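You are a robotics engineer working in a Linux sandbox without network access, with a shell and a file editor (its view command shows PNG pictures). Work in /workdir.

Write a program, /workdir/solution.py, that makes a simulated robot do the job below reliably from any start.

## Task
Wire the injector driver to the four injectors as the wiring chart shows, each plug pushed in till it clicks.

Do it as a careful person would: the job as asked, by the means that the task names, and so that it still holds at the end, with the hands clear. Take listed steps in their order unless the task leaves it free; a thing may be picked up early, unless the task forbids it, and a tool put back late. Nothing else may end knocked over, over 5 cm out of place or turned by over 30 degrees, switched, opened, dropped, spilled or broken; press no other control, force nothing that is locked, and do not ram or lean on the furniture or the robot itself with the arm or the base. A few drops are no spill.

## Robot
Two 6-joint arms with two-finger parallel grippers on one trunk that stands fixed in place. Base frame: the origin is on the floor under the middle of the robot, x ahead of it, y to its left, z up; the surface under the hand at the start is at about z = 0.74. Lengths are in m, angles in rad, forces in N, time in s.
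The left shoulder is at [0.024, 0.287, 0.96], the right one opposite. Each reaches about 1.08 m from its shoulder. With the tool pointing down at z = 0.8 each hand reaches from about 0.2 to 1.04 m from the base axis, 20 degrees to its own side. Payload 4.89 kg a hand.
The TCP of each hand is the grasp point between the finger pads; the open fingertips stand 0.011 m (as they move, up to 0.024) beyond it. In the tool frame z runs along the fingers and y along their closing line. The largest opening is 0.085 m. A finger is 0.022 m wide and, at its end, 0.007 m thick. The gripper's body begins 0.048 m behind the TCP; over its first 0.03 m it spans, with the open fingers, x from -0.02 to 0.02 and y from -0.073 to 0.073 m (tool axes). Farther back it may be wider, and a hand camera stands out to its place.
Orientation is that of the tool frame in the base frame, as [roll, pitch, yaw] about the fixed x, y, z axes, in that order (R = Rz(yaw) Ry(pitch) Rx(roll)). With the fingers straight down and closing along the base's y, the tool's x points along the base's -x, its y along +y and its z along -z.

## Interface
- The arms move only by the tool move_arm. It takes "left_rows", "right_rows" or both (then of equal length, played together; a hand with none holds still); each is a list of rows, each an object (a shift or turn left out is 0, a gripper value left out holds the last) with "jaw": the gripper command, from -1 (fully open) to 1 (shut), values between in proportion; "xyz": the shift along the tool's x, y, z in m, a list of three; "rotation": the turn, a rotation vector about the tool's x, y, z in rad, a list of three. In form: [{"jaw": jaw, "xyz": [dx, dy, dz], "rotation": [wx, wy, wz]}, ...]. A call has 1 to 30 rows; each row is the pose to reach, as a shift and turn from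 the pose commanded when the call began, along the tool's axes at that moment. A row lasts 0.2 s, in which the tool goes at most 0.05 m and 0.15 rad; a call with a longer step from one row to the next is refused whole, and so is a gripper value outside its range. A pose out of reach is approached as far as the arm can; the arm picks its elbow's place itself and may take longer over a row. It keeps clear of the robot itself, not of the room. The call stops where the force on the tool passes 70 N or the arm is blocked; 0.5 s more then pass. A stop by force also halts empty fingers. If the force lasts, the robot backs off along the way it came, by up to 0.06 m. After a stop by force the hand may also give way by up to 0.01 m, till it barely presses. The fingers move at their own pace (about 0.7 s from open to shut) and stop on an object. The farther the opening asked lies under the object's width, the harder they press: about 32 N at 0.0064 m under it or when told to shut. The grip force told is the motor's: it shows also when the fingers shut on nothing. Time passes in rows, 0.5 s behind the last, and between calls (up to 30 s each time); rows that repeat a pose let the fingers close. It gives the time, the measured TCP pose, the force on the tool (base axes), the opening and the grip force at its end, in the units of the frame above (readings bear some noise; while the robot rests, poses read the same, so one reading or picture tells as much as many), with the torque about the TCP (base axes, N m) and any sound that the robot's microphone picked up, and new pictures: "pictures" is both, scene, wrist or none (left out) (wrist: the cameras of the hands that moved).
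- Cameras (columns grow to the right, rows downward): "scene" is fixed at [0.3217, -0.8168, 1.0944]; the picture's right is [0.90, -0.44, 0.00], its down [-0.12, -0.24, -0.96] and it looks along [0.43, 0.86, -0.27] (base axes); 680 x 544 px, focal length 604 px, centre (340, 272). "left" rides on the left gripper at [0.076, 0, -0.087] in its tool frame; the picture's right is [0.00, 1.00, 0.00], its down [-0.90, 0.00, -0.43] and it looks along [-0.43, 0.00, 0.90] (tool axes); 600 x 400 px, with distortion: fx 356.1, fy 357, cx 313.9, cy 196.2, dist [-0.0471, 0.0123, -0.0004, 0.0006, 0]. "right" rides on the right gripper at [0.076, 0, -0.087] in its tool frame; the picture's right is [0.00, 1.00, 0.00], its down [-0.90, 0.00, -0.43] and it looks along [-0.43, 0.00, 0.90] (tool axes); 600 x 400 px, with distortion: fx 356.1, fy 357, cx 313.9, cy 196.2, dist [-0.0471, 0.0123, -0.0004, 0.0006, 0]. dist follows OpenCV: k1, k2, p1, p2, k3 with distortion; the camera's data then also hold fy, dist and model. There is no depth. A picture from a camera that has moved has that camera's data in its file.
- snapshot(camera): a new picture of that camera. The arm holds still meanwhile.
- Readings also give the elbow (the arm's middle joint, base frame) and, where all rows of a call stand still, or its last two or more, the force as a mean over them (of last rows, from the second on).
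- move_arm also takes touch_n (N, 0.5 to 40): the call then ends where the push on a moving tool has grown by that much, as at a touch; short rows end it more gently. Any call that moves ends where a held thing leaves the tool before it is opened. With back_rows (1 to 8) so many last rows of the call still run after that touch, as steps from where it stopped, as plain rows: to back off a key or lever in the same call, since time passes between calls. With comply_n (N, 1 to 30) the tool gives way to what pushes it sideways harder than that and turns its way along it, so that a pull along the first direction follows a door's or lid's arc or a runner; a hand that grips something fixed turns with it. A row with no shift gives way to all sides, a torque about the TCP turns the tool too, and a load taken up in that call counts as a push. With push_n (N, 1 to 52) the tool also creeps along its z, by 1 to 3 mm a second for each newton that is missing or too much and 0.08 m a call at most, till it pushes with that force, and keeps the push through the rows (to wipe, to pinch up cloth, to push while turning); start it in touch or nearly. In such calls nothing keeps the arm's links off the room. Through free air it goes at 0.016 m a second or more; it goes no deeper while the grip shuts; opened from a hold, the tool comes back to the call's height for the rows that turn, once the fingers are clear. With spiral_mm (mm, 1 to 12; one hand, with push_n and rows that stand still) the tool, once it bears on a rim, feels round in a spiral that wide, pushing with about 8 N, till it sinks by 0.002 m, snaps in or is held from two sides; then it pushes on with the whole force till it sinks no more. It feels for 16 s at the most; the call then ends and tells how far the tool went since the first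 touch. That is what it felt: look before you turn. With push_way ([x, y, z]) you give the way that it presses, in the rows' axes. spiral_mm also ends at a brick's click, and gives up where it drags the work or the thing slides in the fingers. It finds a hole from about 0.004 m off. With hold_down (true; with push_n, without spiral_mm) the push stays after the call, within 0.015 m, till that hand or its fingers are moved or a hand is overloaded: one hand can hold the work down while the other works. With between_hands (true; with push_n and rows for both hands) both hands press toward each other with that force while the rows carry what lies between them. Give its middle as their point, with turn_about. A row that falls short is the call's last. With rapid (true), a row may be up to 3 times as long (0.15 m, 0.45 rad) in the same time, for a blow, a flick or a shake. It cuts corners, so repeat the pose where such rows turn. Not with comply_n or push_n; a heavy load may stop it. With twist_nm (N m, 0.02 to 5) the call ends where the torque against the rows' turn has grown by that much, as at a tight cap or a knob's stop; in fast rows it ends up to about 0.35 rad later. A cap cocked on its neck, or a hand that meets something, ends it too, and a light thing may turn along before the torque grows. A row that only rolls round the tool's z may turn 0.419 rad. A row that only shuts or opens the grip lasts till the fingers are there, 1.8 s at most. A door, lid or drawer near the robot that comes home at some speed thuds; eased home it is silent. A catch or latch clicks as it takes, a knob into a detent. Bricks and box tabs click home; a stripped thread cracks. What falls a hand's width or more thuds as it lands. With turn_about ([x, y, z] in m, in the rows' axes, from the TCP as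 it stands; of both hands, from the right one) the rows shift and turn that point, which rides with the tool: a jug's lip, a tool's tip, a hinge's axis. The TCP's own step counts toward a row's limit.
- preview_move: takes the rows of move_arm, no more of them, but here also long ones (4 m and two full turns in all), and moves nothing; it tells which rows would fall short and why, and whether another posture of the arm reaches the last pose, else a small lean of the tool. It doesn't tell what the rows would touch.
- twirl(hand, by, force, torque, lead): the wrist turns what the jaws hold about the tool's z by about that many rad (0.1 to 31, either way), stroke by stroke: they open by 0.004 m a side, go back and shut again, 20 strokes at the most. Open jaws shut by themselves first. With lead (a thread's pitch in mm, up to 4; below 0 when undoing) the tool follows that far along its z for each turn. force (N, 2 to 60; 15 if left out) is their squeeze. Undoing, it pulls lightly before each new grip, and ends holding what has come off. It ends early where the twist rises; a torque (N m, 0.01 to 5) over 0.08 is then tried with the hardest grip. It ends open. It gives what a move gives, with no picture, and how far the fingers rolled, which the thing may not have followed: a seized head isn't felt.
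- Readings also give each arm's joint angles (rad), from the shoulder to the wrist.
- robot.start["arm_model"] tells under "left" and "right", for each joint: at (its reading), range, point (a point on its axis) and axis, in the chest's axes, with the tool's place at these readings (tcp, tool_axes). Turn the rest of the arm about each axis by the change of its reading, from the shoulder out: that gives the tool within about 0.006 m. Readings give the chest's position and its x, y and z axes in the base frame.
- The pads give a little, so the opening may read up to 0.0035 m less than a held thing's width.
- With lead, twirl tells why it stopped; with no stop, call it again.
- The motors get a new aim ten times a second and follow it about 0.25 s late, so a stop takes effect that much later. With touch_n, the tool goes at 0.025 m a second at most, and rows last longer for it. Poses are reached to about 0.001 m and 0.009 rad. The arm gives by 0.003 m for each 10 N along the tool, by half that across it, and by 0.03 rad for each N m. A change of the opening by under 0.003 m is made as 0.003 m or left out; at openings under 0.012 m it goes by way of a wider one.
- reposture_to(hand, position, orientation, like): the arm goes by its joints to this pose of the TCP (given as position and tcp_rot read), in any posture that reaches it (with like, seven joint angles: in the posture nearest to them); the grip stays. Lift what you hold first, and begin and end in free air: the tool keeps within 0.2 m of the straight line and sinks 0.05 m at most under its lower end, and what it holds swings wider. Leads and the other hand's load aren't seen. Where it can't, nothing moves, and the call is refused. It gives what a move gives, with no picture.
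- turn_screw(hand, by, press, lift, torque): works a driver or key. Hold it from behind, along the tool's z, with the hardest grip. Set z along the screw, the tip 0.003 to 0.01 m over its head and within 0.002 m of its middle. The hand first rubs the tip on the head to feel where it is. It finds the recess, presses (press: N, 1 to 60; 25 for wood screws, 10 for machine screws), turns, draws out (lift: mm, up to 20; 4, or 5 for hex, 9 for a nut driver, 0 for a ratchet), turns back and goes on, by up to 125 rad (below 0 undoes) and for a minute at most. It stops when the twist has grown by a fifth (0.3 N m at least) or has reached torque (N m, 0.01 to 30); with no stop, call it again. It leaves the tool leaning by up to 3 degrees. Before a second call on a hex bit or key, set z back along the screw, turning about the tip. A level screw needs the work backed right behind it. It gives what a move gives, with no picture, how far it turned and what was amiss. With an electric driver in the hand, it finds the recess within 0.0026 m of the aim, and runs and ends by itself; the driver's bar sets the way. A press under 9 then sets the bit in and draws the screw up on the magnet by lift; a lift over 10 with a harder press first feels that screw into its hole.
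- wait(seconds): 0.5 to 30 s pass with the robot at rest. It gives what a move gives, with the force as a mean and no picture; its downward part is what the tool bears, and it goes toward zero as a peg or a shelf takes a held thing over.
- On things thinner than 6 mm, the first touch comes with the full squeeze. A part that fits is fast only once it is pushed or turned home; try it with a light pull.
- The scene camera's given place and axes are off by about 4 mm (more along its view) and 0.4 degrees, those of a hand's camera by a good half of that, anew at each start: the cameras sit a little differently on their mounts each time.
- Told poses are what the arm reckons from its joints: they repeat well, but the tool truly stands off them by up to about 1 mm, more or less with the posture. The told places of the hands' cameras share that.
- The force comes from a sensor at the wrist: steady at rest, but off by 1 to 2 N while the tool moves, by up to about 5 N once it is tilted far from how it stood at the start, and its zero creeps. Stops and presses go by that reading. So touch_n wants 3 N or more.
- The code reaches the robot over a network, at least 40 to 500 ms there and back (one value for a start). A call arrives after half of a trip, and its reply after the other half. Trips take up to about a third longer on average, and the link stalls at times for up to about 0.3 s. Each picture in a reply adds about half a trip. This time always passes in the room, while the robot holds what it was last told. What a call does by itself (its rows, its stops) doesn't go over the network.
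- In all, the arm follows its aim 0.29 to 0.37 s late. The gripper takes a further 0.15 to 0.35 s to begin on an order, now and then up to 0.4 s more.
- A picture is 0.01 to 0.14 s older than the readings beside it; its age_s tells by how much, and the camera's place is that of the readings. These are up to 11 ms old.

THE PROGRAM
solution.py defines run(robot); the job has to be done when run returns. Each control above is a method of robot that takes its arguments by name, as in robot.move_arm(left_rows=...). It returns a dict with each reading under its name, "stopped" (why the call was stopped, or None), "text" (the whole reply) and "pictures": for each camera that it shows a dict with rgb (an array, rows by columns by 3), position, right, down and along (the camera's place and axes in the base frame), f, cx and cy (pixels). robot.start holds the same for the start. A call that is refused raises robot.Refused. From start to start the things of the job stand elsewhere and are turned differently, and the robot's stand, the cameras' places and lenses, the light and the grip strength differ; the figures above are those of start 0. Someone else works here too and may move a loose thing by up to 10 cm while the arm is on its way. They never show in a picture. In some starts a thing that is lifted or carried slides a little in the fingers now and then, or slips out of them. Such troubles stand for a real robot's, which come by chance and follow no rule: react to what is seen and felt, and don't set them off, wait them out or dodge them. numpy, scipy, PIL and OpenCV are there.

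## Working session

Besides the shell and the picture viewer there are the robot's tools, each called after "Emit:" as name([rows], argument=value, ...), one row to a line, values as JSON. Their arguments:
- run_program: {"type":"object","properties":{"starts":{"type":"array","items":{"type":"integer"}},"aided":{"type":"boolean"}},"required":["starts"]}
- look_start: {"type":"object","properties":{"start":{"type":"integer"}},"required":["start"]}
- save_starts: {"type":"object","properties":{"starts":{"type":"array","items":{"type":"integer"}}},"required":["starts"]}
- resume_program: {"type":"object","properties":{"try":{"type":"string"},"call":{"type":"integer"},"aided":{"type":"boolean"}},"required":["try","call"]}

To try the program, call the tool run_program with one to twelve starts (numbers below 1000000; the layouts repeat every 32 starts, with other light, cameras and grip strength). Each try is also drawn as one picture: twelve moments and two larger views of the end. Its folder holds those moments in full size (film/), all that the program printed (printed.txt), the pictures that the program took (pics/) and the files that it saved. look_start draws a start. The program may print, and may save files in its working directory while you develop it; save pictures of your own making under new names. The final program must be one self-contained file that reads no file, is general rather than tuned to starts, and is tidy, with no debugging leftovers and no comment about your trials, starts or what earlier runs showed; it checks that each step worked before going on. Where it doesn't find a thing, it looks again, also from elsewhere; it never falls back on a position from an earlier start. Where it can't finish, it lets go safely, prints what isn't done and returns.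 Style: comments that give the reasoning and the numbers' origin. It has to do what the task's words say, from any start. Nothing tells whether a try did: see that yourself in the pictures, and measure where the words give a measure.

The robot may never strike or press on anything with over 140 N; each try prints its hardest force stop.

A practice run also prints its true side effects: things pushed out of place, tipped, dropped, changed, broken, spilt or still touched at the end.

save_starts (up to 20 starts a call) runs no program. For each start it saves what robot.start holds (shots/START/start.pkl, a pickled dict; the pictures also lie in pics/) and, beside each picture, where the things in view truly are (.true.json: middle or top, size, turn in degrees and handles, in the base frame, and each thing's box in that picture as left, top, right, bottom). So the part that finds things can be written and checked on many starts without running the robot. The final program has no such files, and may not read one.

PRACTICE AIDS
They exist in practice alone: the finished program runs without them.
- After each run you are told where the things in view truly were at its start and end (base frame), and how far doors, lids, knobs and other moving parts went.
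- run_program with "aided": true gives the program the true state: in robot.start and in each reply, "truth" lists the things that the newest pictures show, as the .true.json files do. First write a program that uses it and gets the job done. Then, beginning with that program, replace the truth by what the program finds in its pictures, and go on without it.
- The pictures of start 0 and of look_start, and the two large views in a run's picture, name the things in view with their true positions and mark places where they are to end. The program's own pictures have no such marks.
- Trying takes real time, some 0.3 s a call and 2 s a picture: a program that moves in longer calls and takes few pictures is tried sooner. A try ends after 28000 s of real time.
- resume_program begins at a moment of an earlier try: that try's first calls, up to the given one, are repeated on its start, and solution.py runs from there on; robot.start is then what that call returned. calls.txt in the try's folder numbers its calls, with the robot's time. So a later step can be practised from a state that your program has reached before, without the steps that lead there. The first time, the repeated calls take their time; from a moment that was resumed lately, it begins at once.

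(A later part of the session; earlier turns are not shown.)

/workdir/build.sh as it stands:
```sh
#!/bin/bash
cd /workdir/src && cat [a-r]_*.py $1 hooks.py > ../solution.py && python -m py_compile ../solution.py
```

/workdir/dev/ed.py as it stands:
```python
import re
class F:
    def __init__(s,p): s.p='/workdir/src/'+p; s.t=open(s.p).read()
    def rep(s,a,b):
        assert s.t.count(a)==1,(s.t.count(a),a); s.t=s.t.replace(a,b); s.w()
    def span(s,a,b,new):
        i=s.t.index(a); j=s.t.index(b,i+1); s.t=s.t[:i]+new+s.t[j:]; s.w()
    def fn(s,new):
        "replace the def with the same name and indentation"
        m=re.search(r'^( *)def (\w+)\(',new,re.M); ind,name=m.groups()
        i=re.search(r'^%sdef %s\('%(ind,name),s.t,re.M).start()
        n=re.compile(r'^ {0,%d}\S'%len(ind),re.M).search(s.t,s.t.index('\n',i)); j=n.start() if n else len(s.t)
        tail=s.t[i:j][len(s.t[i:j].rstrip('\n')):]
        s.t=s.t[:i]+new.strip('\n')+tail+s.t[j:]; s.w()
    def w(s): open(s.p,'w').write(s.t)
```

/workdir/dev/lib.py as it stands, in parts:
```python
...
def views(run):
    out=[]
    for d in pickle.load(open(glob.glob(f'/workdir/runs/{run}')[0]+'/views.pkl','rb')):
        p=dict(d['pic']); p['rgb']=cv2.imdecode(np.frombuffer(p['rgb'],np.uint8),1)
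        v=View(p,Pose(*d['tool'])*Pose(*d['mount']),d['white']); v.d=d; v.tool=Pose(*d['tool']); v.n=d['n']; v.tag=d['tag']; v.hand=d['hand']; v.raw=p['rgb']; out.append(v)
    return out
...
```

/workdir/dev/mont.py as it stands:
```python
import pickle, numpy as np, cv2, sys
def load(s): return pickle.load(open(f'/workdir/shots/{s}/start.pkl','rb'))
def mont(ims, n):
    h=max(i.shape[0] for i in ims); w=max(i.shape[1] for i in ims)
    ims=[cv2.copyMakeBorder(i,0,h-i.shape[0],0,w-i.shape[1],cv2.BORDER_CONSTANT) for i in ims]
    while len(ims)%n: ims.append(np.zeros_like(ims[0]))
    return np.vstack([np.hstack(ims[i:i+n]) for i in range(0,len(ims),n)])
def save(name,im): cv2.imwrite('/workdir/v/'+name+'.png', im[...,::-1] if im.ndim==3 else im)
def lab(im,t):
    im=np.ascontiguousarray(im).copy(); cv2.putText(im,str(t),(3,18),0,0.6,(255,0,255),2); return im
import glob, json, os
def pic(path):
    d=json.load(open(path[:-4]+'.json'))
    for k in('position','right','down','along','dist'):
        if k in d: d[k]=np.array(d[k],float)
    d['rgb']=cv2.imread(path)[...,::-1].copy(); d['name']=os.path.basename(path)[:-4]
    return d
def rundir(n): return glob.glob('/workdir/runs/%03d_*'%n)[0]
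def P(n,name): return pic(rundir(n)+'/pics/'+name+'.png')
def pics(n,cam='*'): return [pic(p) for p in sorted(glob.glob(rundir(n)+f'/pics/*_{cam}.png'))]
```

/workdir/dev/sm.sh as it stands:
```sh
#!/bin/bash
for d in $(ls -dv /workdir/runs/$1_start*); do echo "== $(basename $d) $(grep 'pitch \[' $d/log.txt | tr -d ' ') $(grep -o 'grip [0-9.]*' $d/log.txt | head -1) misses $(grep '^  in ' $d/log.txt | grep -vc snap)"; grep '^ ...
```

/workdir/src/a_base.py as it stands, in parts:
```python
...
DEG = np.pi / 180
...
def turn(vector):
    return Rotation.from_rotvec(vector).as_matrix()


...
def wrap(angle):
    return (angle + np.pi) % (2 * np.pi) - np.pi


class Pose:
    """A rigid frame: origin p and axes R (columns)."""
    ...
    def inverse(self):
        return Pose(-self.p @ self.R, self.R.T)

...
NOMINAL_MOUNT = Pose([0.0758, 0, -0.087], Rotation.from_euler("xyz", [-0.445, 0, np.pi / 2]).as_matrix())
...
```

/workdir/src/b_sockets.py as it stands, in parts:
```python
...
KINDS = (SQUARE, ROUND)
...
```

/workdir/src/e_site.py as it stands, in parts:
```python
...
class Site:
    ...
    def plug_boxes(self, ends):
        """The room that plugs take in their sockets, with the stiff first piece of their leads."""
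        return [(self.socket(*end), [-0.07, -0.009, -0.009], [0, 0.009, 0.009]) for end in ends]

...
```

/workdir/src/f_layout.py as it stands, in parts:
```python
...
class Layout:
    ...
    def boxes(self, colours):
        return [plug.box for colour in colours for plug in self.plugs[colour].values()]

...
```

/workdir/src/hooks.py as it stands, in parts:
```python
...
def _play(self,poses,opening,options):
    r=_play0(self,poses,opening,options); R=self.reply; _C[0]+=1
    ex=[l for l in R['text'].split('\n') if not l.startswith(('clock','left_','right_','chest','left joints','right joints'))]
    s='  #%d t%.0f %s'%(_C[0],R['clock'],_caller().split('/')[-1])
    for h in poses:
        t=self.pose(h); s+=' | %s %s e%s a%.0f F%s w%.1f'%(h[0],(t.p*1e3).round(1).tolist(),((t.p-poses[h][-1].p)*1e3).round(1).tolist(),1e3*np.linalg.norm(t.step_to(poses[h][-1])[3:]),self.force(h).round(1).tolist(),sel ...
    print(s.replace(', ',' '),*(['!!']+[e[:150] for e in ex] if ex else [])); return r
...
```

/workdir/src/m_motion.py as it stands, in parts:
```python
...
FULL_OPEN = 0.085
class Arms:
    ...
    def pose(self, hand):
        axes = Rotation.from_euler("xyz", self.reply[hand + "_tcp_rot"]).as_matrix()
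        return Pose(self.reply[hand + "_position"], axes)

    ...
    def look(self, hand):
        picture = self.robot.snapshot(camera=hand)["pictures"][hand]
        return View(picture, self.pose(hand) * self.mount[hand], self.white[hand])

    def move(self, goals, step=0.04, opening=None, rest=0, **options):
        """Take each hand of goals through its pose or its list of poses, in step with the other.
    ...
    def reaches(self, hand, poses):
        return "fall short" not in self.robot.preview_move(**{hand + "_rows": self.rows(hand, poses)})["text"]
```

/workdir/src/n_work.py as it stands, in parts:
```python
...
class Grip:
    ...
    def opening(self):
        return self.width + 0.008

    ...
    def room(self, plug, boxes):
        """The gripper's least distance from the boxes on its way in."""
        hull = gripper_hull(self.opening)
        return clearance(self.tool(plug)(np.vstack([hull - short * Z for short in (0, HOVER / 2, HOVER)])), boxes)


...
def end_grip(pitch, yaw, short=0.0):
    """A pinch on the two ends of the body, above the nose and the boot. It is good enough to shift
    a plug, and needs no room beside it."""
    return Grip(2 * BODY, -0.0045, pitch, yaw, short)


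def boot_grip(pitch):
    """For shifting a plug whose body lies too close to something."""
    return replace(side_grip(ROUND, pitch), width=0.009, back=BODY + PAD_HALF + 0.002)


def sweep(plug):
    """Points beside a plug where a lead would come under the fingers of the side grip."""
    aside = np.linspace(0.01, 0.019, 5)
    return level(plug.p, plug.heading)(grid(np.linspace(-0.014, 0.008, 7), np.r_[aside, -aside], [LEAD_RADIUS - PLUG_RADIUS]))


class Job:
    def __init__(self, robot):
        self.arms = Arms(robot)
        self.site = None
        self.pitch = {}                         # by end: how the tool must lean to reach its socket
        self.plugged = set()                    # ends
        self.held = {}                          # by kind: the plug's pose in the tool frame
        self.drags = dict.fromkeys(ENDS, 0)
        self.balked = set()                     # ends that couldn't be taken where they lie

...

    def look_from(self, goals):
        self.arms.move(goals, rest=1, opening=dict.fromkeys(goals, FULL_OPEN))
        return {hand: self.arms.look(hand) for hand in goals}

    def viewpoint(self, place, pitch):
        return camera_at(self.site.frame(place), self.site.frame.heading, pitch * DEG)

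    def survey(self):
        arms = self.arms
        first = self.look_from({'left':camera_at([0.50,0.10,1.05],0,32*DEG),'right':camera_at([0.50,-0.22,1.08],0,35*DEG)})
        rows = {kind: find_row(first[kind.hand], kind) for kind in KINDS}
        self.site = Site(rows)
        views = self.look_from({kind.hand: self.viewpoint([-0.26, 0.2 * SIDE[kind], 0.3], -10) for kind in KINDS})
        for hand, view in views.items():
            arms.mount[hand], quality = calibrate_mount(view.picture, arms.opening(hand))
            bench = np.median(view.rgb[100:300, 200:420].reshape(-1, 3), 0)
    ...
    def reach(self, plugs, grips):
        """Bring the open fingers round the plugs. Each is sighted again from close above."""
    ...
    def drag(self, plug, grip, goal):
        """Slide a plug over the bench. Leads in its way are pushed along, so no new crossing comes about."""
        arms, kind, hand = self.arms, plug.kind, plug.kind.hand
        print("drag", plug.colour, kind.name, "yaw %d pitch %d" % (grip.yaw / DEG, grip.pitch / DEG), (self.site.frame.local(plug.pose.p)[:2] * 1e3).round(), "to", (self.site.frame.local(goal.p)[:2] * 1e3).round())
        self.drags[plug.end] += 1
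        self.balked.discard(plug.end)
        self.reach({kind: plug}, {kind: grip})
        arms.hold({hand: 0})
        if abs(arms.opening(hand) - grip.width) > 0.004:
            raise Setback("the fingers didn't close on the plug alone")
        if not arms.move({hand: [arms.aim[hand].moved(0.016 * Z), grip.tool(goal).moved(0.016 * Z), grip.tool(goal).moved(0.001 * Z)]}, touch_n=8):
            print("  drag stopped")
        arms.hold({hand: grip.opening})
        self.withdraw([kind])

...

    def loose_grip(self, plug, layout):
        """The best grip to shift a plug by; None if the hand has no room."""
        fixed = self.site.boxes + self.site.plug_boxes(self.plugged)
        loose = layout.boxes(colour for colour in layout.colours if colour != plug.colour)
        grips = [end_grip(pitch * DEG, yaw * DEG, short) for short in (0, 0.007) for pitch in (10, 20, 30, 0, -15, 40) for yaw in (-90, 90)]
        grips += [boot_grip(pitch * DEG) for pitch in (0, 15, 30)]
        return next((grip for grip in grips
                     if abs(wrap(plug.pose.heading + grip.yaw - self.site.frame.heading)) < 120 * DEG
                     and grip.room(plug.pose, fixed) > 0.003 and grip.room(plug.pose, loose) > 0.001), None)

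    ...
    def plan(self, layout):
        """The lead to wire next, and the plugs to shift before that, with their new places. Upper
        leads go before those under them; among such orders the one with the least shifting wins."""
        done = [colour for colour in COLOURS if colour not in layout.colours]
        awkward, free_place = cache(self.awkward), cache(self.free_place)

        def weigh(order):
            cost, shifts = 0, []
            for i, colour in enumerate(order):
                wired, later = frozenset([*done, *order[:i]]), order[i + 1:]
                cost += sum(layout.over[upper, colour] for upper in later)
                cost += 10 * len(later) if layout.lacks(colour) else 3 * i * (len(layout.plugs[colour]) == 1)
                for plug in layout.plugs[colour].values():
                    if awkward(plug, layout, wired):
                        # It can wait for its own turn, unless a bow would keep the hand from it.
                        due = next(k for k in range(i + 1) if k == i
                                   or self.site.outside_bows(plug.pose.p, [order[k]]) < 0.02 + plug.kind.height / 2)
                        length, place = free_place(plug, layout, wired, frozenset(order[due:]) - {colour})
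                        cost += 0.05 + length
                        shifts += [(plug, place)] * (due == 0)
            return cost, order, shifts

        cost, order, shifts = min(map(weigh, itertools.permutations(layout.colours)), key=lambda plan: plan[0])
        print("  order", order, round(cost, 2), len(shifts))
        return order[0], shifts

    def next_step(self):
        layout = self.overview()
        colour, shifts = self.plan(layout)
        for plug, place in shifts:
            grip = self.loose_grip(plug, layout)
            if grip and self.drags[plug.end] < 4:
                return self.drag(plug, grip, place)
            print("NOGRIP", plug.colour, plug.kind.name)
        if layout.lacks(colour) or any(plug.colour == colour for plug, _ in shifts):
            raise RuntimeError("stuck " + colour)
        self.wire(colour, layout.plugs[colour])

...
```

View /workdir/v/a.png

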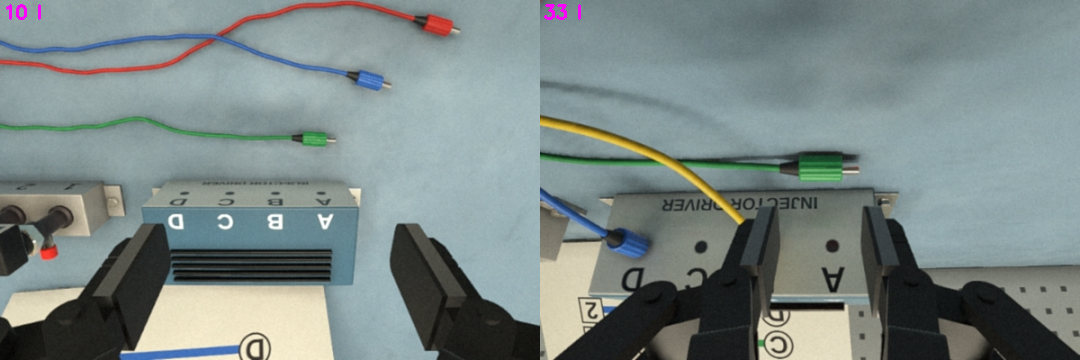

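```bash
cd /workdir/dev; cat > /tmp/e.py <<'EOF'
from ed import F
f=F('n_work.py')
f.fn('''
    def look_from(self, goals):
        self.arms.move({hand: self.within_reach(hand, pose) for hand, pose in goals.items()},
                       rest=1, opening=dict.fromkeys(goals, FULL_OPEN))
        return {hand: self.arms.look(hand) for hand in goals}

    def within_reach(self, hand, pose):
        """The pose, or one that looks at the same spot more aslant, which spares the arm's reach."""
        spot = Pose((pose * NOMINAL_MOUNT)(0.25 * Z), pose.R)
        for lean in np.arange(0, 25, 6) * DEG:
            leaning = spot * Pose(R=turn(-lean * Y)) * spot.inverse() * pose
            if self.arms.reaches(hand, [leaning]):
                break
        return leaning
''')
f.fn('''
    def loose_grips(self, plug, layout, wired=()):
        """The grips to shift a plug by that have room once these leads are wired, best first."""
        fixed = self.site.boxes + self.site.plug_boxes(self.plugged | set(itertools.product(wired, KINDS)))
        loose = layout.boxes(set(layout.colours) - {plug.colour, *wired})
        return [grip for grip in LOOSE_GRIPS
                if abs(wrap(plug.pose.heading + grip.yaw - self.site.frame.heading)) < 120 * DEG
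                and grip.room(plug.pose, fixed) > 0.003 and grip.room(plug.pose, loose) > 0.001]
'''.replace('loose_grips','loose_grip'))
f.rep('def loose_grip(','def loose_grips(')
f.rep('''def sweep(plug):''','''# Leaning further than 25 degrees, the pinch on the ends would squeeze the plug out sideways.
LOOSE_GRIPS = ([end_grip(pitch * DEG, yaw * DEG) for pitch in (10, 18, 0) for yaw in (-90, 90)]
               + [boot_grip(pitch * DEG) for pitch in (0, 15, 30)]
               + [end_grip(pitch * DEG, yaw * DEG, short) for pitch, short in ((10, 0.007), (18, 0.007), (25, 0), (25, 0.007), (-15, 0))
                  for yaw in (-90, 90)])


def sweep(plug):''')
f.rep('''                        due = next(k for k in range(i + 1) if k == i
''','''                        due = next(k for k in range(i + 1) if k == i
                                   or grips(plug, layout, frozenset(order[:k + 1]))[:1] not in ([grip] for grip in LOOSE_GRIPS[:6])
''')
f.rep("awkward, free_place = cache(self.awkward), cache(self.free_place)","awkward, free_place, grips = cache(self.awkward), cache(self.free_place), cache(self.loose_grips)")
f.rep('''            grip = self.loose_grip(plug, layout)
            if grip and self.drags[plug.end] < 4:
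                return self.drag(plug, grip, place)''','''            grips = [grip for grip in self.loose_grips(plug, layout) if (plug.end, grip) not in self.missed]
            if grips and self.drags[plug.end] < 5:
                return self.drag(plug, grips[0], place)''')
f.rep('''        if abs(arms.opening(hand) - grip.width) > 0.004:
''','''        if abs(arms.opening(hand) - grip.width) > 0.004:
            self.missed.append((plug.end, grip))
''')
f.rep('''        self.balked = set() ''','''        self.missed = []                        # grips that didn't hold, each with its end
        self.balked = set() ''')
f.rep('"yaw %d pitch %d" % (grip.yaw / DEG, grip.pitch / DEG)','"yaw %d pitch %d back %d" % (grip.yaw / DEG, grip.pitch / DEG, grip.back * 1e3)')
EOF
python - < /tmp/e.py && ../build.sh
```

```text
(no output)
```

Emit:
run_program(starts=[2,8,10,11,12,13,14,15])

```text
start 2: the program ran to its end; ended at 328 s after 269 calls; force stops 0; side effects: none; picture: runs/014_start2/film.png
truly, at the start (base frame, m): red injector lead middle [0.662, 0.118, 0.743]; red round plug middle [0.647, 0.368, 0.748], turned -14.0 degrees; red square plug middle [0.678, -0.133, 0.748], turned 179.0 degrees; yellow injector lead middle [0.573, 0.128, 0.743]; yellow round plug middle [0.565, 0.385, 0.748], turned 2.0 degrees; yellow square plug middle [0.581, -0.129, 0.748], turned -178.0 degrees; green injector lead middle [0.749, -0.011, 0.743]; green round plug middle [0.765, 0.246, 0.748], turned -3.0 degrees; green square plug middle [0.734, -0.268, 0.748], turned 177.0 degrees; blue injector lead middle [0.668, 0.049, 0.744]; blue round plug middle [0.702, 0.302, 0.748], turned -15.0 degrees; blue square plug middle [0.668, -0.207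, 0.748], turned -179.0 degrees
truly, at the end (base frame, m): red injector lead middle [0.695, 0.108, 0.785]; red round plug middle [0.801, 0.252, 0.785], turned -90.0 degrees; red square plug middle [0.8, -0.029, 0.868], turned -90.0 degrees; yellow injector lead middle [0.701, 0.031, 0.802]; yellow round plug middle [0.801, 0.204, 0.785], turned -90.0 degrees; yellow square plug middle [0.8, -0.137, 0.868], turned -90.0 degrees; green injector lead middle [0.703, -0.022, 0.807]; green round plug middle [0.801, 0.156, 0.785], turned -90.0 degrees; green square plug middle [0.8, -0.191, 0.868], turned -91.0 degrees; blue injector lead middle [0.681, 0.006, 0.784]; blue round plug middle [0.801, 0.108, 0.785], turned -90.0 degrees; blue square plug middle [0.801, -0.083, 0.868], turned -90.0 degrees; wiring chart middle [1.049, 0.061, 0.873], turned -84.0 degrees
END 8 setbacks 0 drags 1 | cpu 17

start 8: the program ran to its end; ended at 606 s after 415 calls; force stops 0; side effects: none; picture: runs/014_start8/film.png
truly, at the start (base frame, m): red injector lead middle [0.783, 0.008, 0.744]; red round plug middle [0.733, 0.26, 0.748], turned 11.0 degrees; red square plug middle [0.828, -0.243, 0.748], turned -175.0 degrees; yellow injector lead middle [0.644, -0.116, 0.743]; yellow round plug middle [0.645, 0.141, 0.748], turned 0.0 degrees; yellow square plug middle [0.643, -0.373, 0.748], turned 180.0 degrees; green injector lead middle [0.802, -0.055, 0.743]; green round plug middle [0.8, 0.202, 0.748], turned 3.0 degrees; green square plug middle [0.789, -0.312, 0.748], turned 175.0 degrees; blue injector lead middle [0.77, -0.202, 0.743]; blue round plug middle [0.709, 0.048, 0.748], turned 14.0 degrees; blue square plug middle [0.83, -0.452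, 0.748], turned -167.0 degrees
truly, at the end (base frame, m): red injector lead middle [0.743, 0.008, 0.782]; red round plug middle [0.85, 0.151, 0.785], turned -88.0 degrees; red square plug middle [0.849, -0.128, 0.867], turned -95.0 degrees; yellow injector lead middle [0.754, -0.066, 0.797]; yellow round plug middle [0.851, 0.103, 0.785], turned -89.0 degrees; yellow square plug middle [0.85, -0.237, 0.868], turned -91.0 degrees; green injector lead middle [0.754, -0.125, 0.803]; green round plug middle [0.851, 0.056, 0.785], turned -89.0 degrees; green square plug middle [0.851, -0.291, 0.868], turned -90.0 degrees; blue injector lead middle [0.732, -0.082, 0.788]; blue round plug middle [0.85, 0.008, 0.785], turned -90.0 degrees; blue square plug middle [0.851, -0.183, 0.868], turned -90.0 degrees; wiring chart middle [1.144, 0.017, 0.873], turned -88.0 degrees
END 8 setbacks 2 drags 3 | cpu 24

start 10: the program ran to its end; ended at 463 s after 318 calls; force stops 0; side effects: none; picture: runs/014_start10/film.png
truly, at the start (base frame, m): red injector lead middle [0.82, -0.146, 0.743]; red round plug middle [0.839, 0.111, 0.748], turned -4.0 degrees; red square plug middle [0.802, -0.403, 0.748], turned 176.0 degrees; yellow injector lead middle [0.65, -0.083, 0.743]; yellow round plug middle [0.658, 0.174, 0.748], turned -2.0 degrees; yellow square plug middle [0.641, -0.34, 0.748], turned 178.0 degrees; green injector lead middle [0.764, -0.039, 0.743]; green round plug middle [0.754, 0.219, 0.748], turned 2.0 degrees; green square plug middle [0.775, -0.295, 0.748], turned -178.0 degrees; blue injector lead middle [0.701, -0.12, 0.743]; blue round plug middle [0.712, 0.137, 0.748], turned -2.0 degrees; blue square plug middle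 [0.692, -0.377, 0.748], turned 178.0 degrees
truly, at the end (base frame, m): red injector lead middle [0.746, 0.008, 0.784]; red round plug middle [0.851, 0.152, 0.785], turned -90.0 degrees; red square plug middle [0.85, -0.129, 0.868], turned -90.0 degrees; yellow injector lead middle [0.753, -0.066, 0.8]; yellow round plug middle [0.851, 0.104, 0.785], turned -90.0 degrees; yellow square plug middle [0.85, -0.237, 0.868], turned -91.0 degrees; green injector lead middle [0.758, -0.125, 0.795]; green round plug middle [0.851, 0.056, 0.785], turned -89.0 degrees; green square plug middle [0.851, -0.291, 0.868], turned -91.0 degrees; blue injector lead middle [0.728, -0.092, 0.792]; blue round plug middle [0.851, 0.008, 0.785], turned -89.0 degrees; blue square plug middle [0.851, -0.183, 0.868], turned -90.0 degrees; wiring chart middle [1.108, -0.058, 0.873], turned -89.0 degrees
END 8 setbacks 0 drags 3 | cpu 19

start 11: the program ran to its end; ended at 529 s after 479 calls; force stops 0; side effects: none; picture: runs/014_start11/film.png
truly, at the start (base frame, m): red injector lead middle [0.734, 0.09, 0.744]; red round plug middle [0.784, 0.342, 0.748], turned -7.0 degrees; red square plug middle [0.679, -0.161, 0.748], turned 170.0 degrees; yellow injector lead middle [0.611, 0.049, 0.743]; yellow round plug middle [0.626, 0.306, 0.748], turned -3.0 degrees; yellow square plug middle [0.596, -0.207, 0.748], turned 177.0 degrees; green injector lead middle [0.728, -0.015, 0.745]; green round plug middle [0.752, 0.24, 0.749], turned -5.0 degrees; green square plug middle [0.704, -0.27, 0.748], turned 171.0 degrees; blue injector lead middle [0.678, 0.01, 0.743]; blue round plug middle [0.696, 0.267, 0.748], turned -4.0 degrees; blue square plug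 middle [0.66, -0.246, 0.748], turned 176.0 degrees
truly, at the end (base frame, m): red injector lead middle [0.667, 0.059, 0.749]; red round plug middle [0.725, 0.277, 0.748], turned -11.0 degrees; red square plug middle [0.565, 0.058, 0.749], turned 77.0 degrees; yellow injector lead middle [0.716, -0.02, 0.785]; yellow round plug middle [0.8, 0.154, 0.785], turned -89.0 degrees; yellow square plug middle [0.801, -0.187, 0.868], turned -91.0 degrees; green injector lead middle [0.71, -0.074, 0.788]; green round plug middle [0.8, 0.106, 0.785], turned -90.0 degrees; green square plug middle [0.8, -0.24, 0.868], turned -92.0 degrees; blue injector lead middle [0.682, -0.055, 0.786]; blue round plug middle [0.801, 0.057, 0.786], turned -89.0 degrees; blue square plug middle [0.8, -0.133, 0.868], turned -89.0 degrees; small drive hub middle [0.755, -0.615, 0.759], turned -90.0 degrees; seal tin middle [0.665, -0.68, 0.753], turned -90.0 degrees; large pilot ring middle [0.845, -0.615, 0.751], turned -90.0 degrees; large drive hub middle [0.755, -0.715, 0.761], turned -90.0 degrees
GAVE UP stuck red | cpu 33

start 12: the program ran to its end; ended at 714 s after 553 calls; force stops 1, the hardest at 70 N; side effects: none; picture: runs/014_start12/film.png
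truly, at the start (base frame, m): red injector lead middle [0.768, 0.048, 0.743]; red round plug middle [0.76, 0.298, 0.748], turned -7.0 degrees; red square plug middle [0.708, -0.178, 0.748], turned 138.0 degrees; yellow injector lead middle [0.724, -0.111, 0.743]; yellow round plug middle [0.816, 0.075, 0.748], turned -68.0 degrees; yellow square plug middle [0.729, -0.353, 0.748], turned 169.0 degrees; green injector lead middle [0.805, 0.005, 0.743]; green round plug middle [0.822, 0.262, 0.748], turned -4.0 degrees; green square plug middle [0.787, -0.251, 0.748], turned 176.0 degrees; blue injector lead middle [0.635, 0.074, 0.743]; blue round plug middle [0.654, 0.33, 0.748], turned -4.0 degrees; blue square plug middle [0.617, -0.183, 0.748], turned 176.0 degrees
truly, at the end (base frame, m): red injector lead middle [0.75, 0.069, 0.783]; red round plug middle [0.851, 0.202, 0.785], turned -90.0 degrees; red square plug middle [0.85, -0.078, 0.867], turned -93.0 degrees; yellow injector lead middle [0.755, -0.013, 0.801]; yellow round plug middle [0.851, 0.154, 0.785], turned -89.0 degrees; yellow square plug middle [0.85, -0.187, 0.868], turned -90.0 degrees; green injector lead middle [0.758, -0.073, 0.795]; green round plug middle [0.85, 0.106, 0.785], turned -89.0 degrees; green square plug middle [0.851, -0.241, 0.868], turned -91.0 degrees; blue injector lead middle [0.728, -0.041, 0.792]; blue round plug middle [0.851, 0.058, 0.785], turned -89.0 degrees; blue square plug middle [0.851, -0.133, 0.868], turned -90.0 degrees; wiring chart middle [1.098, -0.051, 0.873], turned -85.0 degrees
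END 8 setbacks 4 drags 6 | cpu 36

start 13: the program ran to its end; ended at 343 s after 291 calls; force stops 0; side effects: none; picture: runs/014_start13/film.png
truly, at the start (base frame, m): red injector lead middle [0.689, -0.105, 0.743]; red round plug middle [0.692, 0.153, 0.748], turned -1.0 degrees; red square plug middle [0.686, -0.362, 0.748], turned 179.0 degrees; yellow injector lead middle [0.577, -0.145, 0.743]; yellow round plug middle [0.595, 0.112, 0.748], turned -4.0 degrees; yellow square plug middle [0.558, -0.402, 0.748], turned 176.0 degrees; green injector lead middle [0.772, -0.16, 0.743]; green round plug middle [0.791, 0.097, 0.748], turned -4.0 degrees; green square plug middle [0.753, -0.416, 0.748], turned 176.0 degrees; blue injector lead middle [0.724, -0.236, 0.743]; blue round plug middle [0.712, 0.021, 0.748], turned 3.0 degrees; blue square plug middle [0.736, -0.493, 0.748], turned -177.0 degrees
truly, at the end (base frame, m): red injector lead middle [0.695, -0.092, 0.785]; red round plug middle [0.801, 0.052, 0.785], turned -89.0 degrees; red square plug middle [0.801, -0.229, 0.868], turned -90.0 degrees; yellow injector lead middle [0.702, -0.167, 0.803]; yellow round plug middle [0.8, 0.004, 0.785], turned -89.0 degrees; yellow square plug middle [0.801, -0.337, 0.868], turned -90.0 degrees; green injector lead middle [0.703, -0.223, 0.807]; green round plug middle [0.801, -0.044, 0.785], turned -90.0 degrees; green square plug middle [0.801, -0.391, 0.868], turned -91.0 degrees; blue injector lead middle [0.682, -0.195, 0.784]; blue round plug middle [0.801, -0.092, 0.785], turned -90.0 degrees; blue square plug middle [0.801, -0.283, 0.868], turned -90.0 degrees; wiring chart middle [1.113, -0.083, 0.873],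 turned -88.0 degrees
END 8 setbacks 0 drags 2 | cpu 18

start 14: the program ran to its end; ended at 292 s after 251 calls; force stops 0; side effects: none; picture: runs/014_start14/film.png
truly, at the start (base frame, m): red injector lead middle [0.719, -0.007, 0.743]; red round plug middle [0.71, 0.251, 0.748], turned 2.0 degrees; red square plug middle [0.729, -0.264, 0.748], turned -178.0 degrees; yellow injector lead middle [0.607, -0.013, 0.743]; yellow round plug middle [0.605, 0.245, 0.748], turned 1.0 degrees; yellow square plug middle [0.609, -0.27, 0.748], turned -180.0 degrees; green injector lead middle [0.801, -0.084, 0.743]; green round plug middle [0.829, 0.172, 0.748], turned -6.0 degrees; green square plug middle [0.773, -0.34, 0.748], turned 174.0 degrees; blue injector lead middle [0.684, -0.126, 0.743]; blue round plug middle [0.692, 0.131, 0.748], turned -2.0 degrees; blue square plug middle [0.676, -0.383, 0.748], turned 178.0 degrees
truly, at the end (base frame, m): red injector lead middle [0.748, -0.042, 0.782]; red round plug middle [0.851, 0.102, 0.785], turned -90.0 degrees; red square plug middle [0.85, -0.179, 0.868], turned -90.0 degrees; yellow injector lead middle [0.754, -0.118, 0.797]; yellow round plug middle [0.85, 0.054, 0.785], turned -90.0 degrees; yellow square plug middle [0.851, -0.287, 0.868], turned -91.0 degrees; green injector lead middle [0.755, -0.174, 0.799]; green round plug middle [0.851, 0.006, 0.785], turned -90.0 degrees; green square plug middle [0.851, -0.341, 0.868], turned -91.0 degrees; blue injector lead middle [0.729, -0.143, 0.79]; blue round plug middle [0.85, -0.042, 0.785], turned -90.0 degrees; blue square plug middle [0.851, -0.233, 0.868], turned -90.0 degrees; wiring chart middle [1.146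, -0.117, 0.873], turned -90.0 degrees
END 8 setbacks 0 drags 0 | cpu 14

start 15: the program ran to its end; ended at 428 s after 343 calls; force stops 0; side effects: none; picture: runs/014_start15/film.png
truly, at the start (base frame, m): red injector lead middle [0.738, -0.25, 0.743]; red round plug middle [0.73, 0.007, 0.748], turned 2.0 degrees; red square plug middle [0.746, -0.507, 0.748], turned -178.0 degrees; yellow injector lead middle [0.515, -0.207, 0.743]; yellow round plug middle [0.511, 0.051, 0.748], turned 1.0 degrees; yellow square plug middle [0.518, -0.464, 0.748], turned -179.0 degrees; green injector lead middle [0.64, -0.056, 0.743]; green round plug middle [0.61, 0.2, 0.748], turned 7.0 degrees; green square plug middle [0.669, -0.311, 0.748], turned -173.0 degrees; blue injector lead middle [0.592, -0.192, 0.743]; blue round plug middle [0.614, 0.065, 0.748], turned -5.0 degrees; blue square plug middle [0.569, -0.448, 0.748], turned 175.0 degrees; yellow inlet cap middle [0.683, 0.415, 0.749], turned -90.0 degrees
truly, at the end (base frame, m): red injector lead middle [0.646, -0.091, 0.783]; red round plug middle [0.751, 0.052, 0.785], turned -89.0 degrees; red square plug middle [0.75, -0.228, 0.868], turned -91.0 degrees; yellow injector lead middle [0.653, -0.166, 0.8]; yellow round plug middle [0.751, 0.004, 0.785], turned -90.0 degrees; yellow square plug middle [0.749, -0.337, 0.868], turned -91.0 degrees; green injector lead middle [0.652, -0.214, 0.797]; green round plug middle [0.75, -0.044, 0.785], turned -90.0 degrees; green square plug middle [0.75, -0.39, 0.868], turned -94.0 degrees; blue injector lead middle [0.628, -0.192, 0.793]; blue round plug middle [0.75, -0.092, 0.785], turned -89.0 degrees; blue square plug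 middle [0.751, -0.283, 0.868], turned -90.0 degrees; wiring chart middle [1.005, -0.268, 0.873], turned -87.0 degrees
END 8 setbacks 1 drags 2 | cpu 22
```

```bash
cd /workdir; dev/sm.sh 014 22
```

```text
== 014_start2 pitch[0,0,0,0,0,0,0,0] grip 23.0 misses 0
drag green round yaw -90 pitch 10 back 0 [-50. 216.] to [-80. 260.]
END 8 setbacks 0 drags 1
== 014_start8 pitch[0,0,0,0,0,0,0,0] grip 41.1 misses 12
drag red square yaw 90 pitch 10 back 0 [ -36. -175.] to [-110. -200.]
drag blue round yaw -90 pitch 10 back 0 [-155. 118.] to [-180. 200.]
 #43 t83 drag !! stopped in row 3 (left hand): the held thing left the tool; the commanded pose is now the measured one
SETBACK no click
 #151 t266 let_go !! stopped in row 1 (right hand): the force on the tool changed by as much as was asked; the commanded pose now 
SETBACK another lead lies against the plug
drag blue round yaw -90 pitch 10 back 0 [-155. 132.] to [-230. 110.]
 #281 t491 drag !! stopped in row 3 (left hand): the force on the tool changed by as much as was asked; the commanded pose now lie
END 8 setbacks 2 drags 3
== 014_start10 pitch[0,0,0,0,0,0,0,0] grip 29.8 misses 0
drag red square yaw 90 pitch 10 back 0 [ -62. -335.] to [-110. -320.]
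drag red round yaw -90 pitch 10 back 0 [-23. 184.] to [-80. 185.]
drag red square yaw 90 pitch 10 back 0 [-112. -323.] to [-130. -320.]
END 8 setbacks 0 drags 3
== 014_start11 pitch[0,0,0,0,0,0,0,0] grip 28.8 misses 0
drag red square yaw 90 pitch 10 back 0 [-135. -142.] to [-180. -170.]
drag green round yaw -90 pitch 10 back 0 [-96. 198.] to [-120. 215.]
SETBACK the fingers didn't close on the plug alone
drag red square yaw 90 pitch 10 back 0 [-263. -191.] to [-240. -200.]
 #237 t359 reach !! stopped in row 1 (right hand): the force on the tool changed by as much as was asked; the commanded pose now l
 #239 t364 drag !! stopped in row 8 (right hand): the force on the tool changed by as much as was asked; the commanded pose now li
drag red square yaw -90 pitch 10 back 0 [-91. 276.] to [-240. -80.]
 #252 t385 reach !! right hand out of reach, approached as far as the arm can: row 16 (row 16: joint 3 at its end (1 is at the sho
SETBACK the hand can't get over the plug
 #254 t388 withdraw !! right hand out of reach, approached as far as the arm can: row 1 (row 1: joint 3 at its end (1 is at the sh
drag red square yaw 90 pitch 10 back 0 [-242. -207.] to [-220. -215.]
SETBACK the fingers didn't close on the plug alone
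drag red square yaw -90 pitch 10 back 0 [-93. 276.] to [-240. -80.]
 #301 t461 reach !! right hand out of reach, approached as far as the arm can: row 16 (row 16: joint 3 at its end (1 is at the sho
SETBACK the hand can't get over the plug
 #303 t464 withdraw !! right hand out of reach, approached as far as the arm can: row 1 (row 1: joint 3 at its end (1 is at the sh
NOGRIP red square
drag red round yaw 90 pitch 10 back 0 [-221. -218.] to [-240. 80.]
 #321 t507 withdraw !! left hand out of reach, approached as far as the arm can: row 8 (row 8: joint 6 at its end (1 is at the sho
 #322 t511 look_from !! left hand out of reach, approached as far as the arm can: row 1 (row 1: joint 6 at its end (1 is at the sh
 #325 t514 look_from !! left hand out of reach, approached as far as the arm can: row 1 (row 1: joint 6 at its end (1 is at the sh
 #328 t518 look_from !! left hand out of reach, approached as far as the arm can: row 1 (row 1: joint 6 at its end (1 is at the sh
== 014_start12 pitch[0,0,0,0,0,0,0,0] grip 28.9 misses 12
drag yellow round yaw 0 pitch 0 back 26 [-47. 95.] to [-80. 170.]
drag green square yaw 90 pitch 10 back 0 [ -77. -233.] to [-160. -230.]
 #44 t79 drag !! stops so far: 1, the hardest at 70 N stopped in row 1 (right hand): the force on the tool passed its limit at 70 
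 #45 t82 withdraw !! stops so far: 1, the hardest at 70 N
 #46 t84 look_from !! stops so far: 1, the hardest at 70 N
 #49 t87 look_from !! stops so far: 1, the hardest at 70 N
 #52 t91 look_from !! stops so far: 1, the hardest at 70 N
 #55 t95 look_from !! stops so far: 1, the hardest at 70 N
 #58 t99 look_from !! stops so far: 1, the hardest at 70 N
drag green round yaw -90 pitch 10 back 0 [-40. 266.] to [-80. 245.]
 #61 t104 reach !! stops so far: 1, the hardest at 70 N
 #62 t108 reach !! stops so far: 1, the hardest at 70 N
 #64 t109 reach !! stops so far: 1, the hardest at 70 N
 #65 t111 reach !! stops so far: 1, the hardest at 70 N
 #66 t113 drag !! stops so far: 1, the hardest at 70 N
 #67 t117 drag !! stops so far: 1, the hardest at 70 N
 #68 t119 drag !! stops so far: 1, the hardest at 70 N
 #69 t121 withdraw !! stops so far: 1, the hardest at 70 N
 #70 t124 look_from !! stops so far: 1, the hardest at 70 N
 #73 t127 look_from !! stops so far: 1, the hardest at 70 N
 #76 t134 reach !! stops so far: 1, the hardest at 70 N
 #79 t136 reach !! stops so far: 1, the hardest at 70 N
== 014_start13 pitch[0,0,0,0,0,0,0,0] grip 43.3 misses 0
drag green round yaw -90 pitch 10 back 0 [-23. 267.] to [-80. 260.]
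drag green square yaw 90 pitch 10 back 0 [ -61. -249.] to [ -80. -245.]
END 8 setbacks 0 drags 2
== 014_start14 pitch[0,0,0,0,0,0,0,5] grip 40.4 misses 2
END 8 setbacks 0 drags 0
== 014_start15 pitch[0,0,0,0,0,0,0,0] grip 29.9 misses 7
drag red round yaw -90 pitch 10 back 0 [-36. 177.] to [-80. 170.]
SETBACK no click
 #139 t206 let_go !! stopped in row 1 (left hand): the force on the tool changed by as much as was asked; the commanded pose now l
drag green round yaw -90 pitch 10 back 0 [-173. 204.] to [-200. 170.]
END 8 setbacks 1 drags 2
```

```bash
cd /workdir; sed -i "s/if not l.startswith(('clock','left_'/if not l.startswith(('stops so far','clock','left_'/" src/hooks.py; for s in 8 12 14 15; do echo == $s; grep 'held \|^  in \|view.*sight\|socket\|SETB' runs/014_start$s/log.txt | tr -s ' ' | awk '/view/{v=$3;next} /held/{h="v" v $0; n=0; next} /socket/{h=h $0; next} /^ in/{ if ($0 !~ /snap/ && n==0) print h; if (($0 !~ /snap/ && n<2) || ($0 ~ /snap/ && n>0)) print n, $0; n++; next} {print}' | cut -c1-190; done
```

```text
== 8
v25 held red square 0.79 [ 0.3 -0.2 -0.3 5.8 -4.6 -10.8] True was [-3.7, -0.0, 18.1] grip 41.1 socket 0.98 [-0. 0.1 0. ]
0  in [-8. 0.7 1.8 4.1 11.4 4.1] 16 
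1  in [ 1.7 0.1 -0.6 2.1 7.4 2.1] 10 heard: snap
v35 held green square 0.26 [ -2.8 0.1 -0.1 -2.5 -31.4 -0.9] False was [-4.1, -0.0, 21.2] grip 40.8 socket 0.99 [-0. 0.3 0.1]
0  in [-10.7 0.8 1. 3. 17.6 1.9] 17 
1  in [-10.5 0.9 -0.1 2. 15.6 2. ] 17 
SETBACK no click
SETBACK another lead lies against the plug
v80 held blue round 0.59 [ -0.4 -0.1 0.1 -0.7 -19.6 -4.6] False was [-2.6, -0.0, 18.3] grip 40.6 socket 0.98 [-0. -0.1 -0. ]
0  in [-10.6 0.7 -2.7 10.8 17.4 -1.4] 15 
1  in [-10.8 0.6 -4.6 9.8 15.4 -3.4] 13 
4  in [-0.9 -0.1 0.5 5.8 10.4 -1.2] 10 heard: snap
== 12
SETBACK another lead lies against the plug
SETBACK the round plug isn't properly in the fingers
SETBACK the fingers didn't close on the plug alone
SETBACK another lead lies against the plug
v108 held yellow square 0.78 [ 0.2 -0.2 -0.2 9.2 -2.4 -9.4] True was [-3.8, 0.0, 17.1] grip 28.3 socket 0.98 [ 0. -0.2 -0.2]
0  in [-8.9 1.9 -0.3 -4.5 14.5 3.3] 17 
1  in [-8.7 1.9 -2.6 -4.6 16.5 3.3] 17 
6  in [ 0. -0.1 -0.7 -5.4 6.5 -0.7] 11 heard: snap
v118 held blue square 0.72 [ -0.3 -0.2 -0.4 8.6 -37.4 -10.2] True was [-3.0, 0.0, 16.8] grip 28.6 socket 0.99 [ 0. -0.4 -0.1]
0  in [-9.8 2.1 -0.3 -9.3 9.5 7. ] 14 
1  in [-9.9 2.2 -1.1 -9.2 7.5 6. ] 14 
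6  in [-0.4 -0.2 0.5 -9.2 5.5 3. ] 11 heard: snap
== 14
v36 held yellow round 0.73 [ 0. -0.2 0.2 -1.6 -15.5 -7.6] False was [-2.0, -0.0, 16.9] grip 40.4 socket 0.97 [ 0. -0.3 -0.1]
0  in [-9.8 1.3 -0.6 4.8 13.5 5.7] 17 
1  in [-9.7 1.2 -1.8 5.8 14.5 4.7] 17 
2  in [-0.5 -0.5 -0. -3.3 7.4 -3.1] 11 heard: snap
== 15
v31 held green round 0.22 [ -5.4 -0.1 -0.2 -0.1 -14.9 -1.7] False was [-3.0, 0.0, 17.1] grip 29.8 socket 0.97 [-0. -0.1 0.8]
0  in [-12.2 -0. 0.2 -0.7 9.1 4. ] 15 
1  in [-12. -0.5 -1.8 -0.7 10.1 3. ] 14 
SETBACK no click
```

```bash
cd /workdir/dev; cat > /tmp/a.py <<'EOF'
from lib import *
ims=[]
for r,i in [(8,25),(8,35),(8,80),(12,108),(14,36),(15,31)]:
    v=views(f'014_start{r}')[i]; ims.append(lab(cv2.resize(v.raw[160:360,190:440],None,fx=1.6,fy=1.6),f'{r} {i}'))
save('a',mont(ims,3))
EOF
python - < /tmp/a.py; cd ..; grep -B3 -A8 'view 108' runs/014_start12/log.txt | tr -s ' '| cut -c1-150;  grep -B2 -A7 'view 80' runs/014_start8/log.txt | tr -s ' '| cut -c1-150; grep -B2 -A7 'view 36' runs/014_start14/log.txt | tr -s ' '| cut -c1-150;  grep -B2 -A7 'view 25' runs/014_start8/log.txt | tr -s ' '| cut -c1-150
```

```text
 #322 t518 bring | r [779.4 -185.3 926.9] e[-1.0 1.8 -0.6] a8 F[0.0 -0.2 -0.6] w18.0 | l [781.1 152.5 910.0] e[-0.6 -0.4 -0.2] a8 F[1.0 -1.3 0.0] w16.
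 #323 t519 bring | r [787.5 -185.0 924.7] e[-0.3 2.1 -0.7] a8 F[0.2 -0.1 -0.4] w18.0 !! stops so far: 1, the hardest at 70 N
 #324 t521 bring | r [825.1 -184.9 885.1] e[-0.7 2.3 -0.3] a8 F[0.7 -0.4 0.1] w18.0 !! stops so far: 1, the hardest at 70 N
 #325 [view 108 right sight_held]
 held yellow square 0.78 [ 0.2 -0.2 -0.2 9.2 -2.4 -9.4] True was [-3.8, 0.0, 17.1] grip 28.3
 socket 0.98 [ 0. -0.2 -0.2]
 #326 t523 bring | r [832.3 -184.7 885.1] e[-1.3 2.2 -0.6] a5 F[0.3 0.0 -0.2] w18.0 !! stops so far: 1, the hardest at 70 N
 #327 t525 bring | r [838.8 -184.9 885.3] e[-1.8 2.0 -0.4] a6 F[-3.4 -1.0 1.0] w18.0 !! stops so far: 1, the hardest at 70 N
 #328 t526 bring | r [838.9 -184.8 885.3] e[-3.7 2.1 -0.4] a11 F[-8.9 -2.0 1.9] w18.0 !! stops so far: 1, the hardest at 70 N
 #329 t528 bring | r [839.0 -184.9 885.4] e[-5.6 2.0 -0.3] a16 F[-16.6 -2.1 2.5] w18.0 !! stops so far: 1, the hardest at 70 N
 in [-8.9 1.9 -0.3 -4.5 14.5 3.3] 17 
 #330 t529 bring | r [833.3 -184.9 885.3] e[-0.3 2.0 -0.4] a5 F[0.8 0.1 -0.4] w18.0 !! stops so far: 1, the hardest at 70 N
 #318 t556 bring | l [787.5 7.9 841.4] e[-1.1 0.2 -2.5] a11 F[-0.1 0.2 0.3] w15.5
 #319 t558 bring | l [825.6 8.3 800.4] e[-1.0 0.6 -3.5] a11 F[-0.1 0.2 0.7] w15.5
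 #320 [view 80 left sight_held]
 held blue round 0.59 [ -0.4 -0.1 0.1 -0.7 -19.6 -4.6] False was [-2.6, -0.0, 18.3] grip 40.6
 socket 0.98 [-0. -0.1 -0. ]
 #321 t560 bring | l [834.2 8.2 800.3] e[-1.2 0.5 -3.5] a11 F[-0.1 -0.3 0.6] w15.5
 #322 t562 bring | l [838.9 8.3 800.9] e[-3.5 0.6 -2.9] a16 F[-7.3 1.1 0.8] w15.5
 #323 t564 bring | l [839.1 8.2 801.1] e[-5.3 0.5 -2.7] a21 F[-14.9 2.9 3.1] w15.5
 in [-10.6 0.7 -2.7 10.8 17.4 -1.4] 15 
 #324 t565 bring | l [834.1 8.8 800.4] e[-1.3 1.1 -3.4] a11 F[0.6 -0.1 0.5] w15.5
 #141 t198 bring | l [789.8 55.9 841.9] e[-0.0 1.1 -0.4] a3 F[0.2 -0.3 -0.8] w15.7
 #142 t200 bring | l [827.8 56.2 801.6] e[-0.0 1.4 -0.7] a3 F[-0.0 -0.4 -0.7] w15.7
 #143 [view 36 left sight_held]
 held yellow round 0.73 [ 0. -0.2 0.2 -1.6 -15.5 -7.6] False was [-2.0, -0.0, 16.9] grip 40.4
 socket 0.97 [ 0. -0.3 -0.1]
 #144 t201 bring | l [835.4 56.1 801.7] e[-0.6 1.1 -0.4] a5 F[-0.8 -0.7 -0.2] w15.7
 #145 t202 bring | l [840.4 56.2 801.5] e[-2.6 1.2 -0.6] a12 F[-10.2 1.2 2.5] w15.7
 #146 t204 bring | l [840.5 56.2 801.5] e[-4.5 1.2 -0.6] a15 F[-17.4 1.2 3.4] w15.7
 in [-9.8 1.3 -0.6 4.8 13.5 5.7] 17 
 #147 t205 bring | l [836.0 55.6 801.4] e[-0.0 0.6 -0.7] a5 F[-0.2 0.0 -0.4] w15.7
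 #64 t121 bring | r [787.1 -129.3 928.4] e[-0.4 0.3 1.1] a5 F[0.1 -0.4 0.1] w18.1
 #65 t123 bring | r [825.0 -128.6 888.3] e[-0.5 1.0 1.0] a5 F[0.5 -0.4 -0.1] w18.1
 #66 [view 25 right sight_held]
 held red square 0.79 [ 0.3 -0.2 -0.3 5.8 -4.6 -10.8] True was [-3.7, -0.0, 18.1] grip 41.1
 socket 0.98 [-0. 0.1 0. ]
 #67 t125 bring | r [832.4 -128.9 888.7] e[-0.9 0.4 1.1] a8 F[-0.3 -0.5 0.0] w18.1
 #68 t127 bring | r [839.3 -128.8 889.5] e[-1.0 0.5 1.9] a10 F[-2.2 0.1 0.2] w18.1
 #69 t128 bring | r [839.4 -128.7 889.5] e[-2.9 0.6 1.9] a9 F[-8.8 -1.0 2.3] w18.1
 #70 t130 bring | r [839.5 -128.7 889.5] e[-4.8 0.6 1.9] a13 F[-15.0 -1.5 4.1] w18.1
 in [-8. 0.7 1.8 4.1 11.4 4.1] 16 
```

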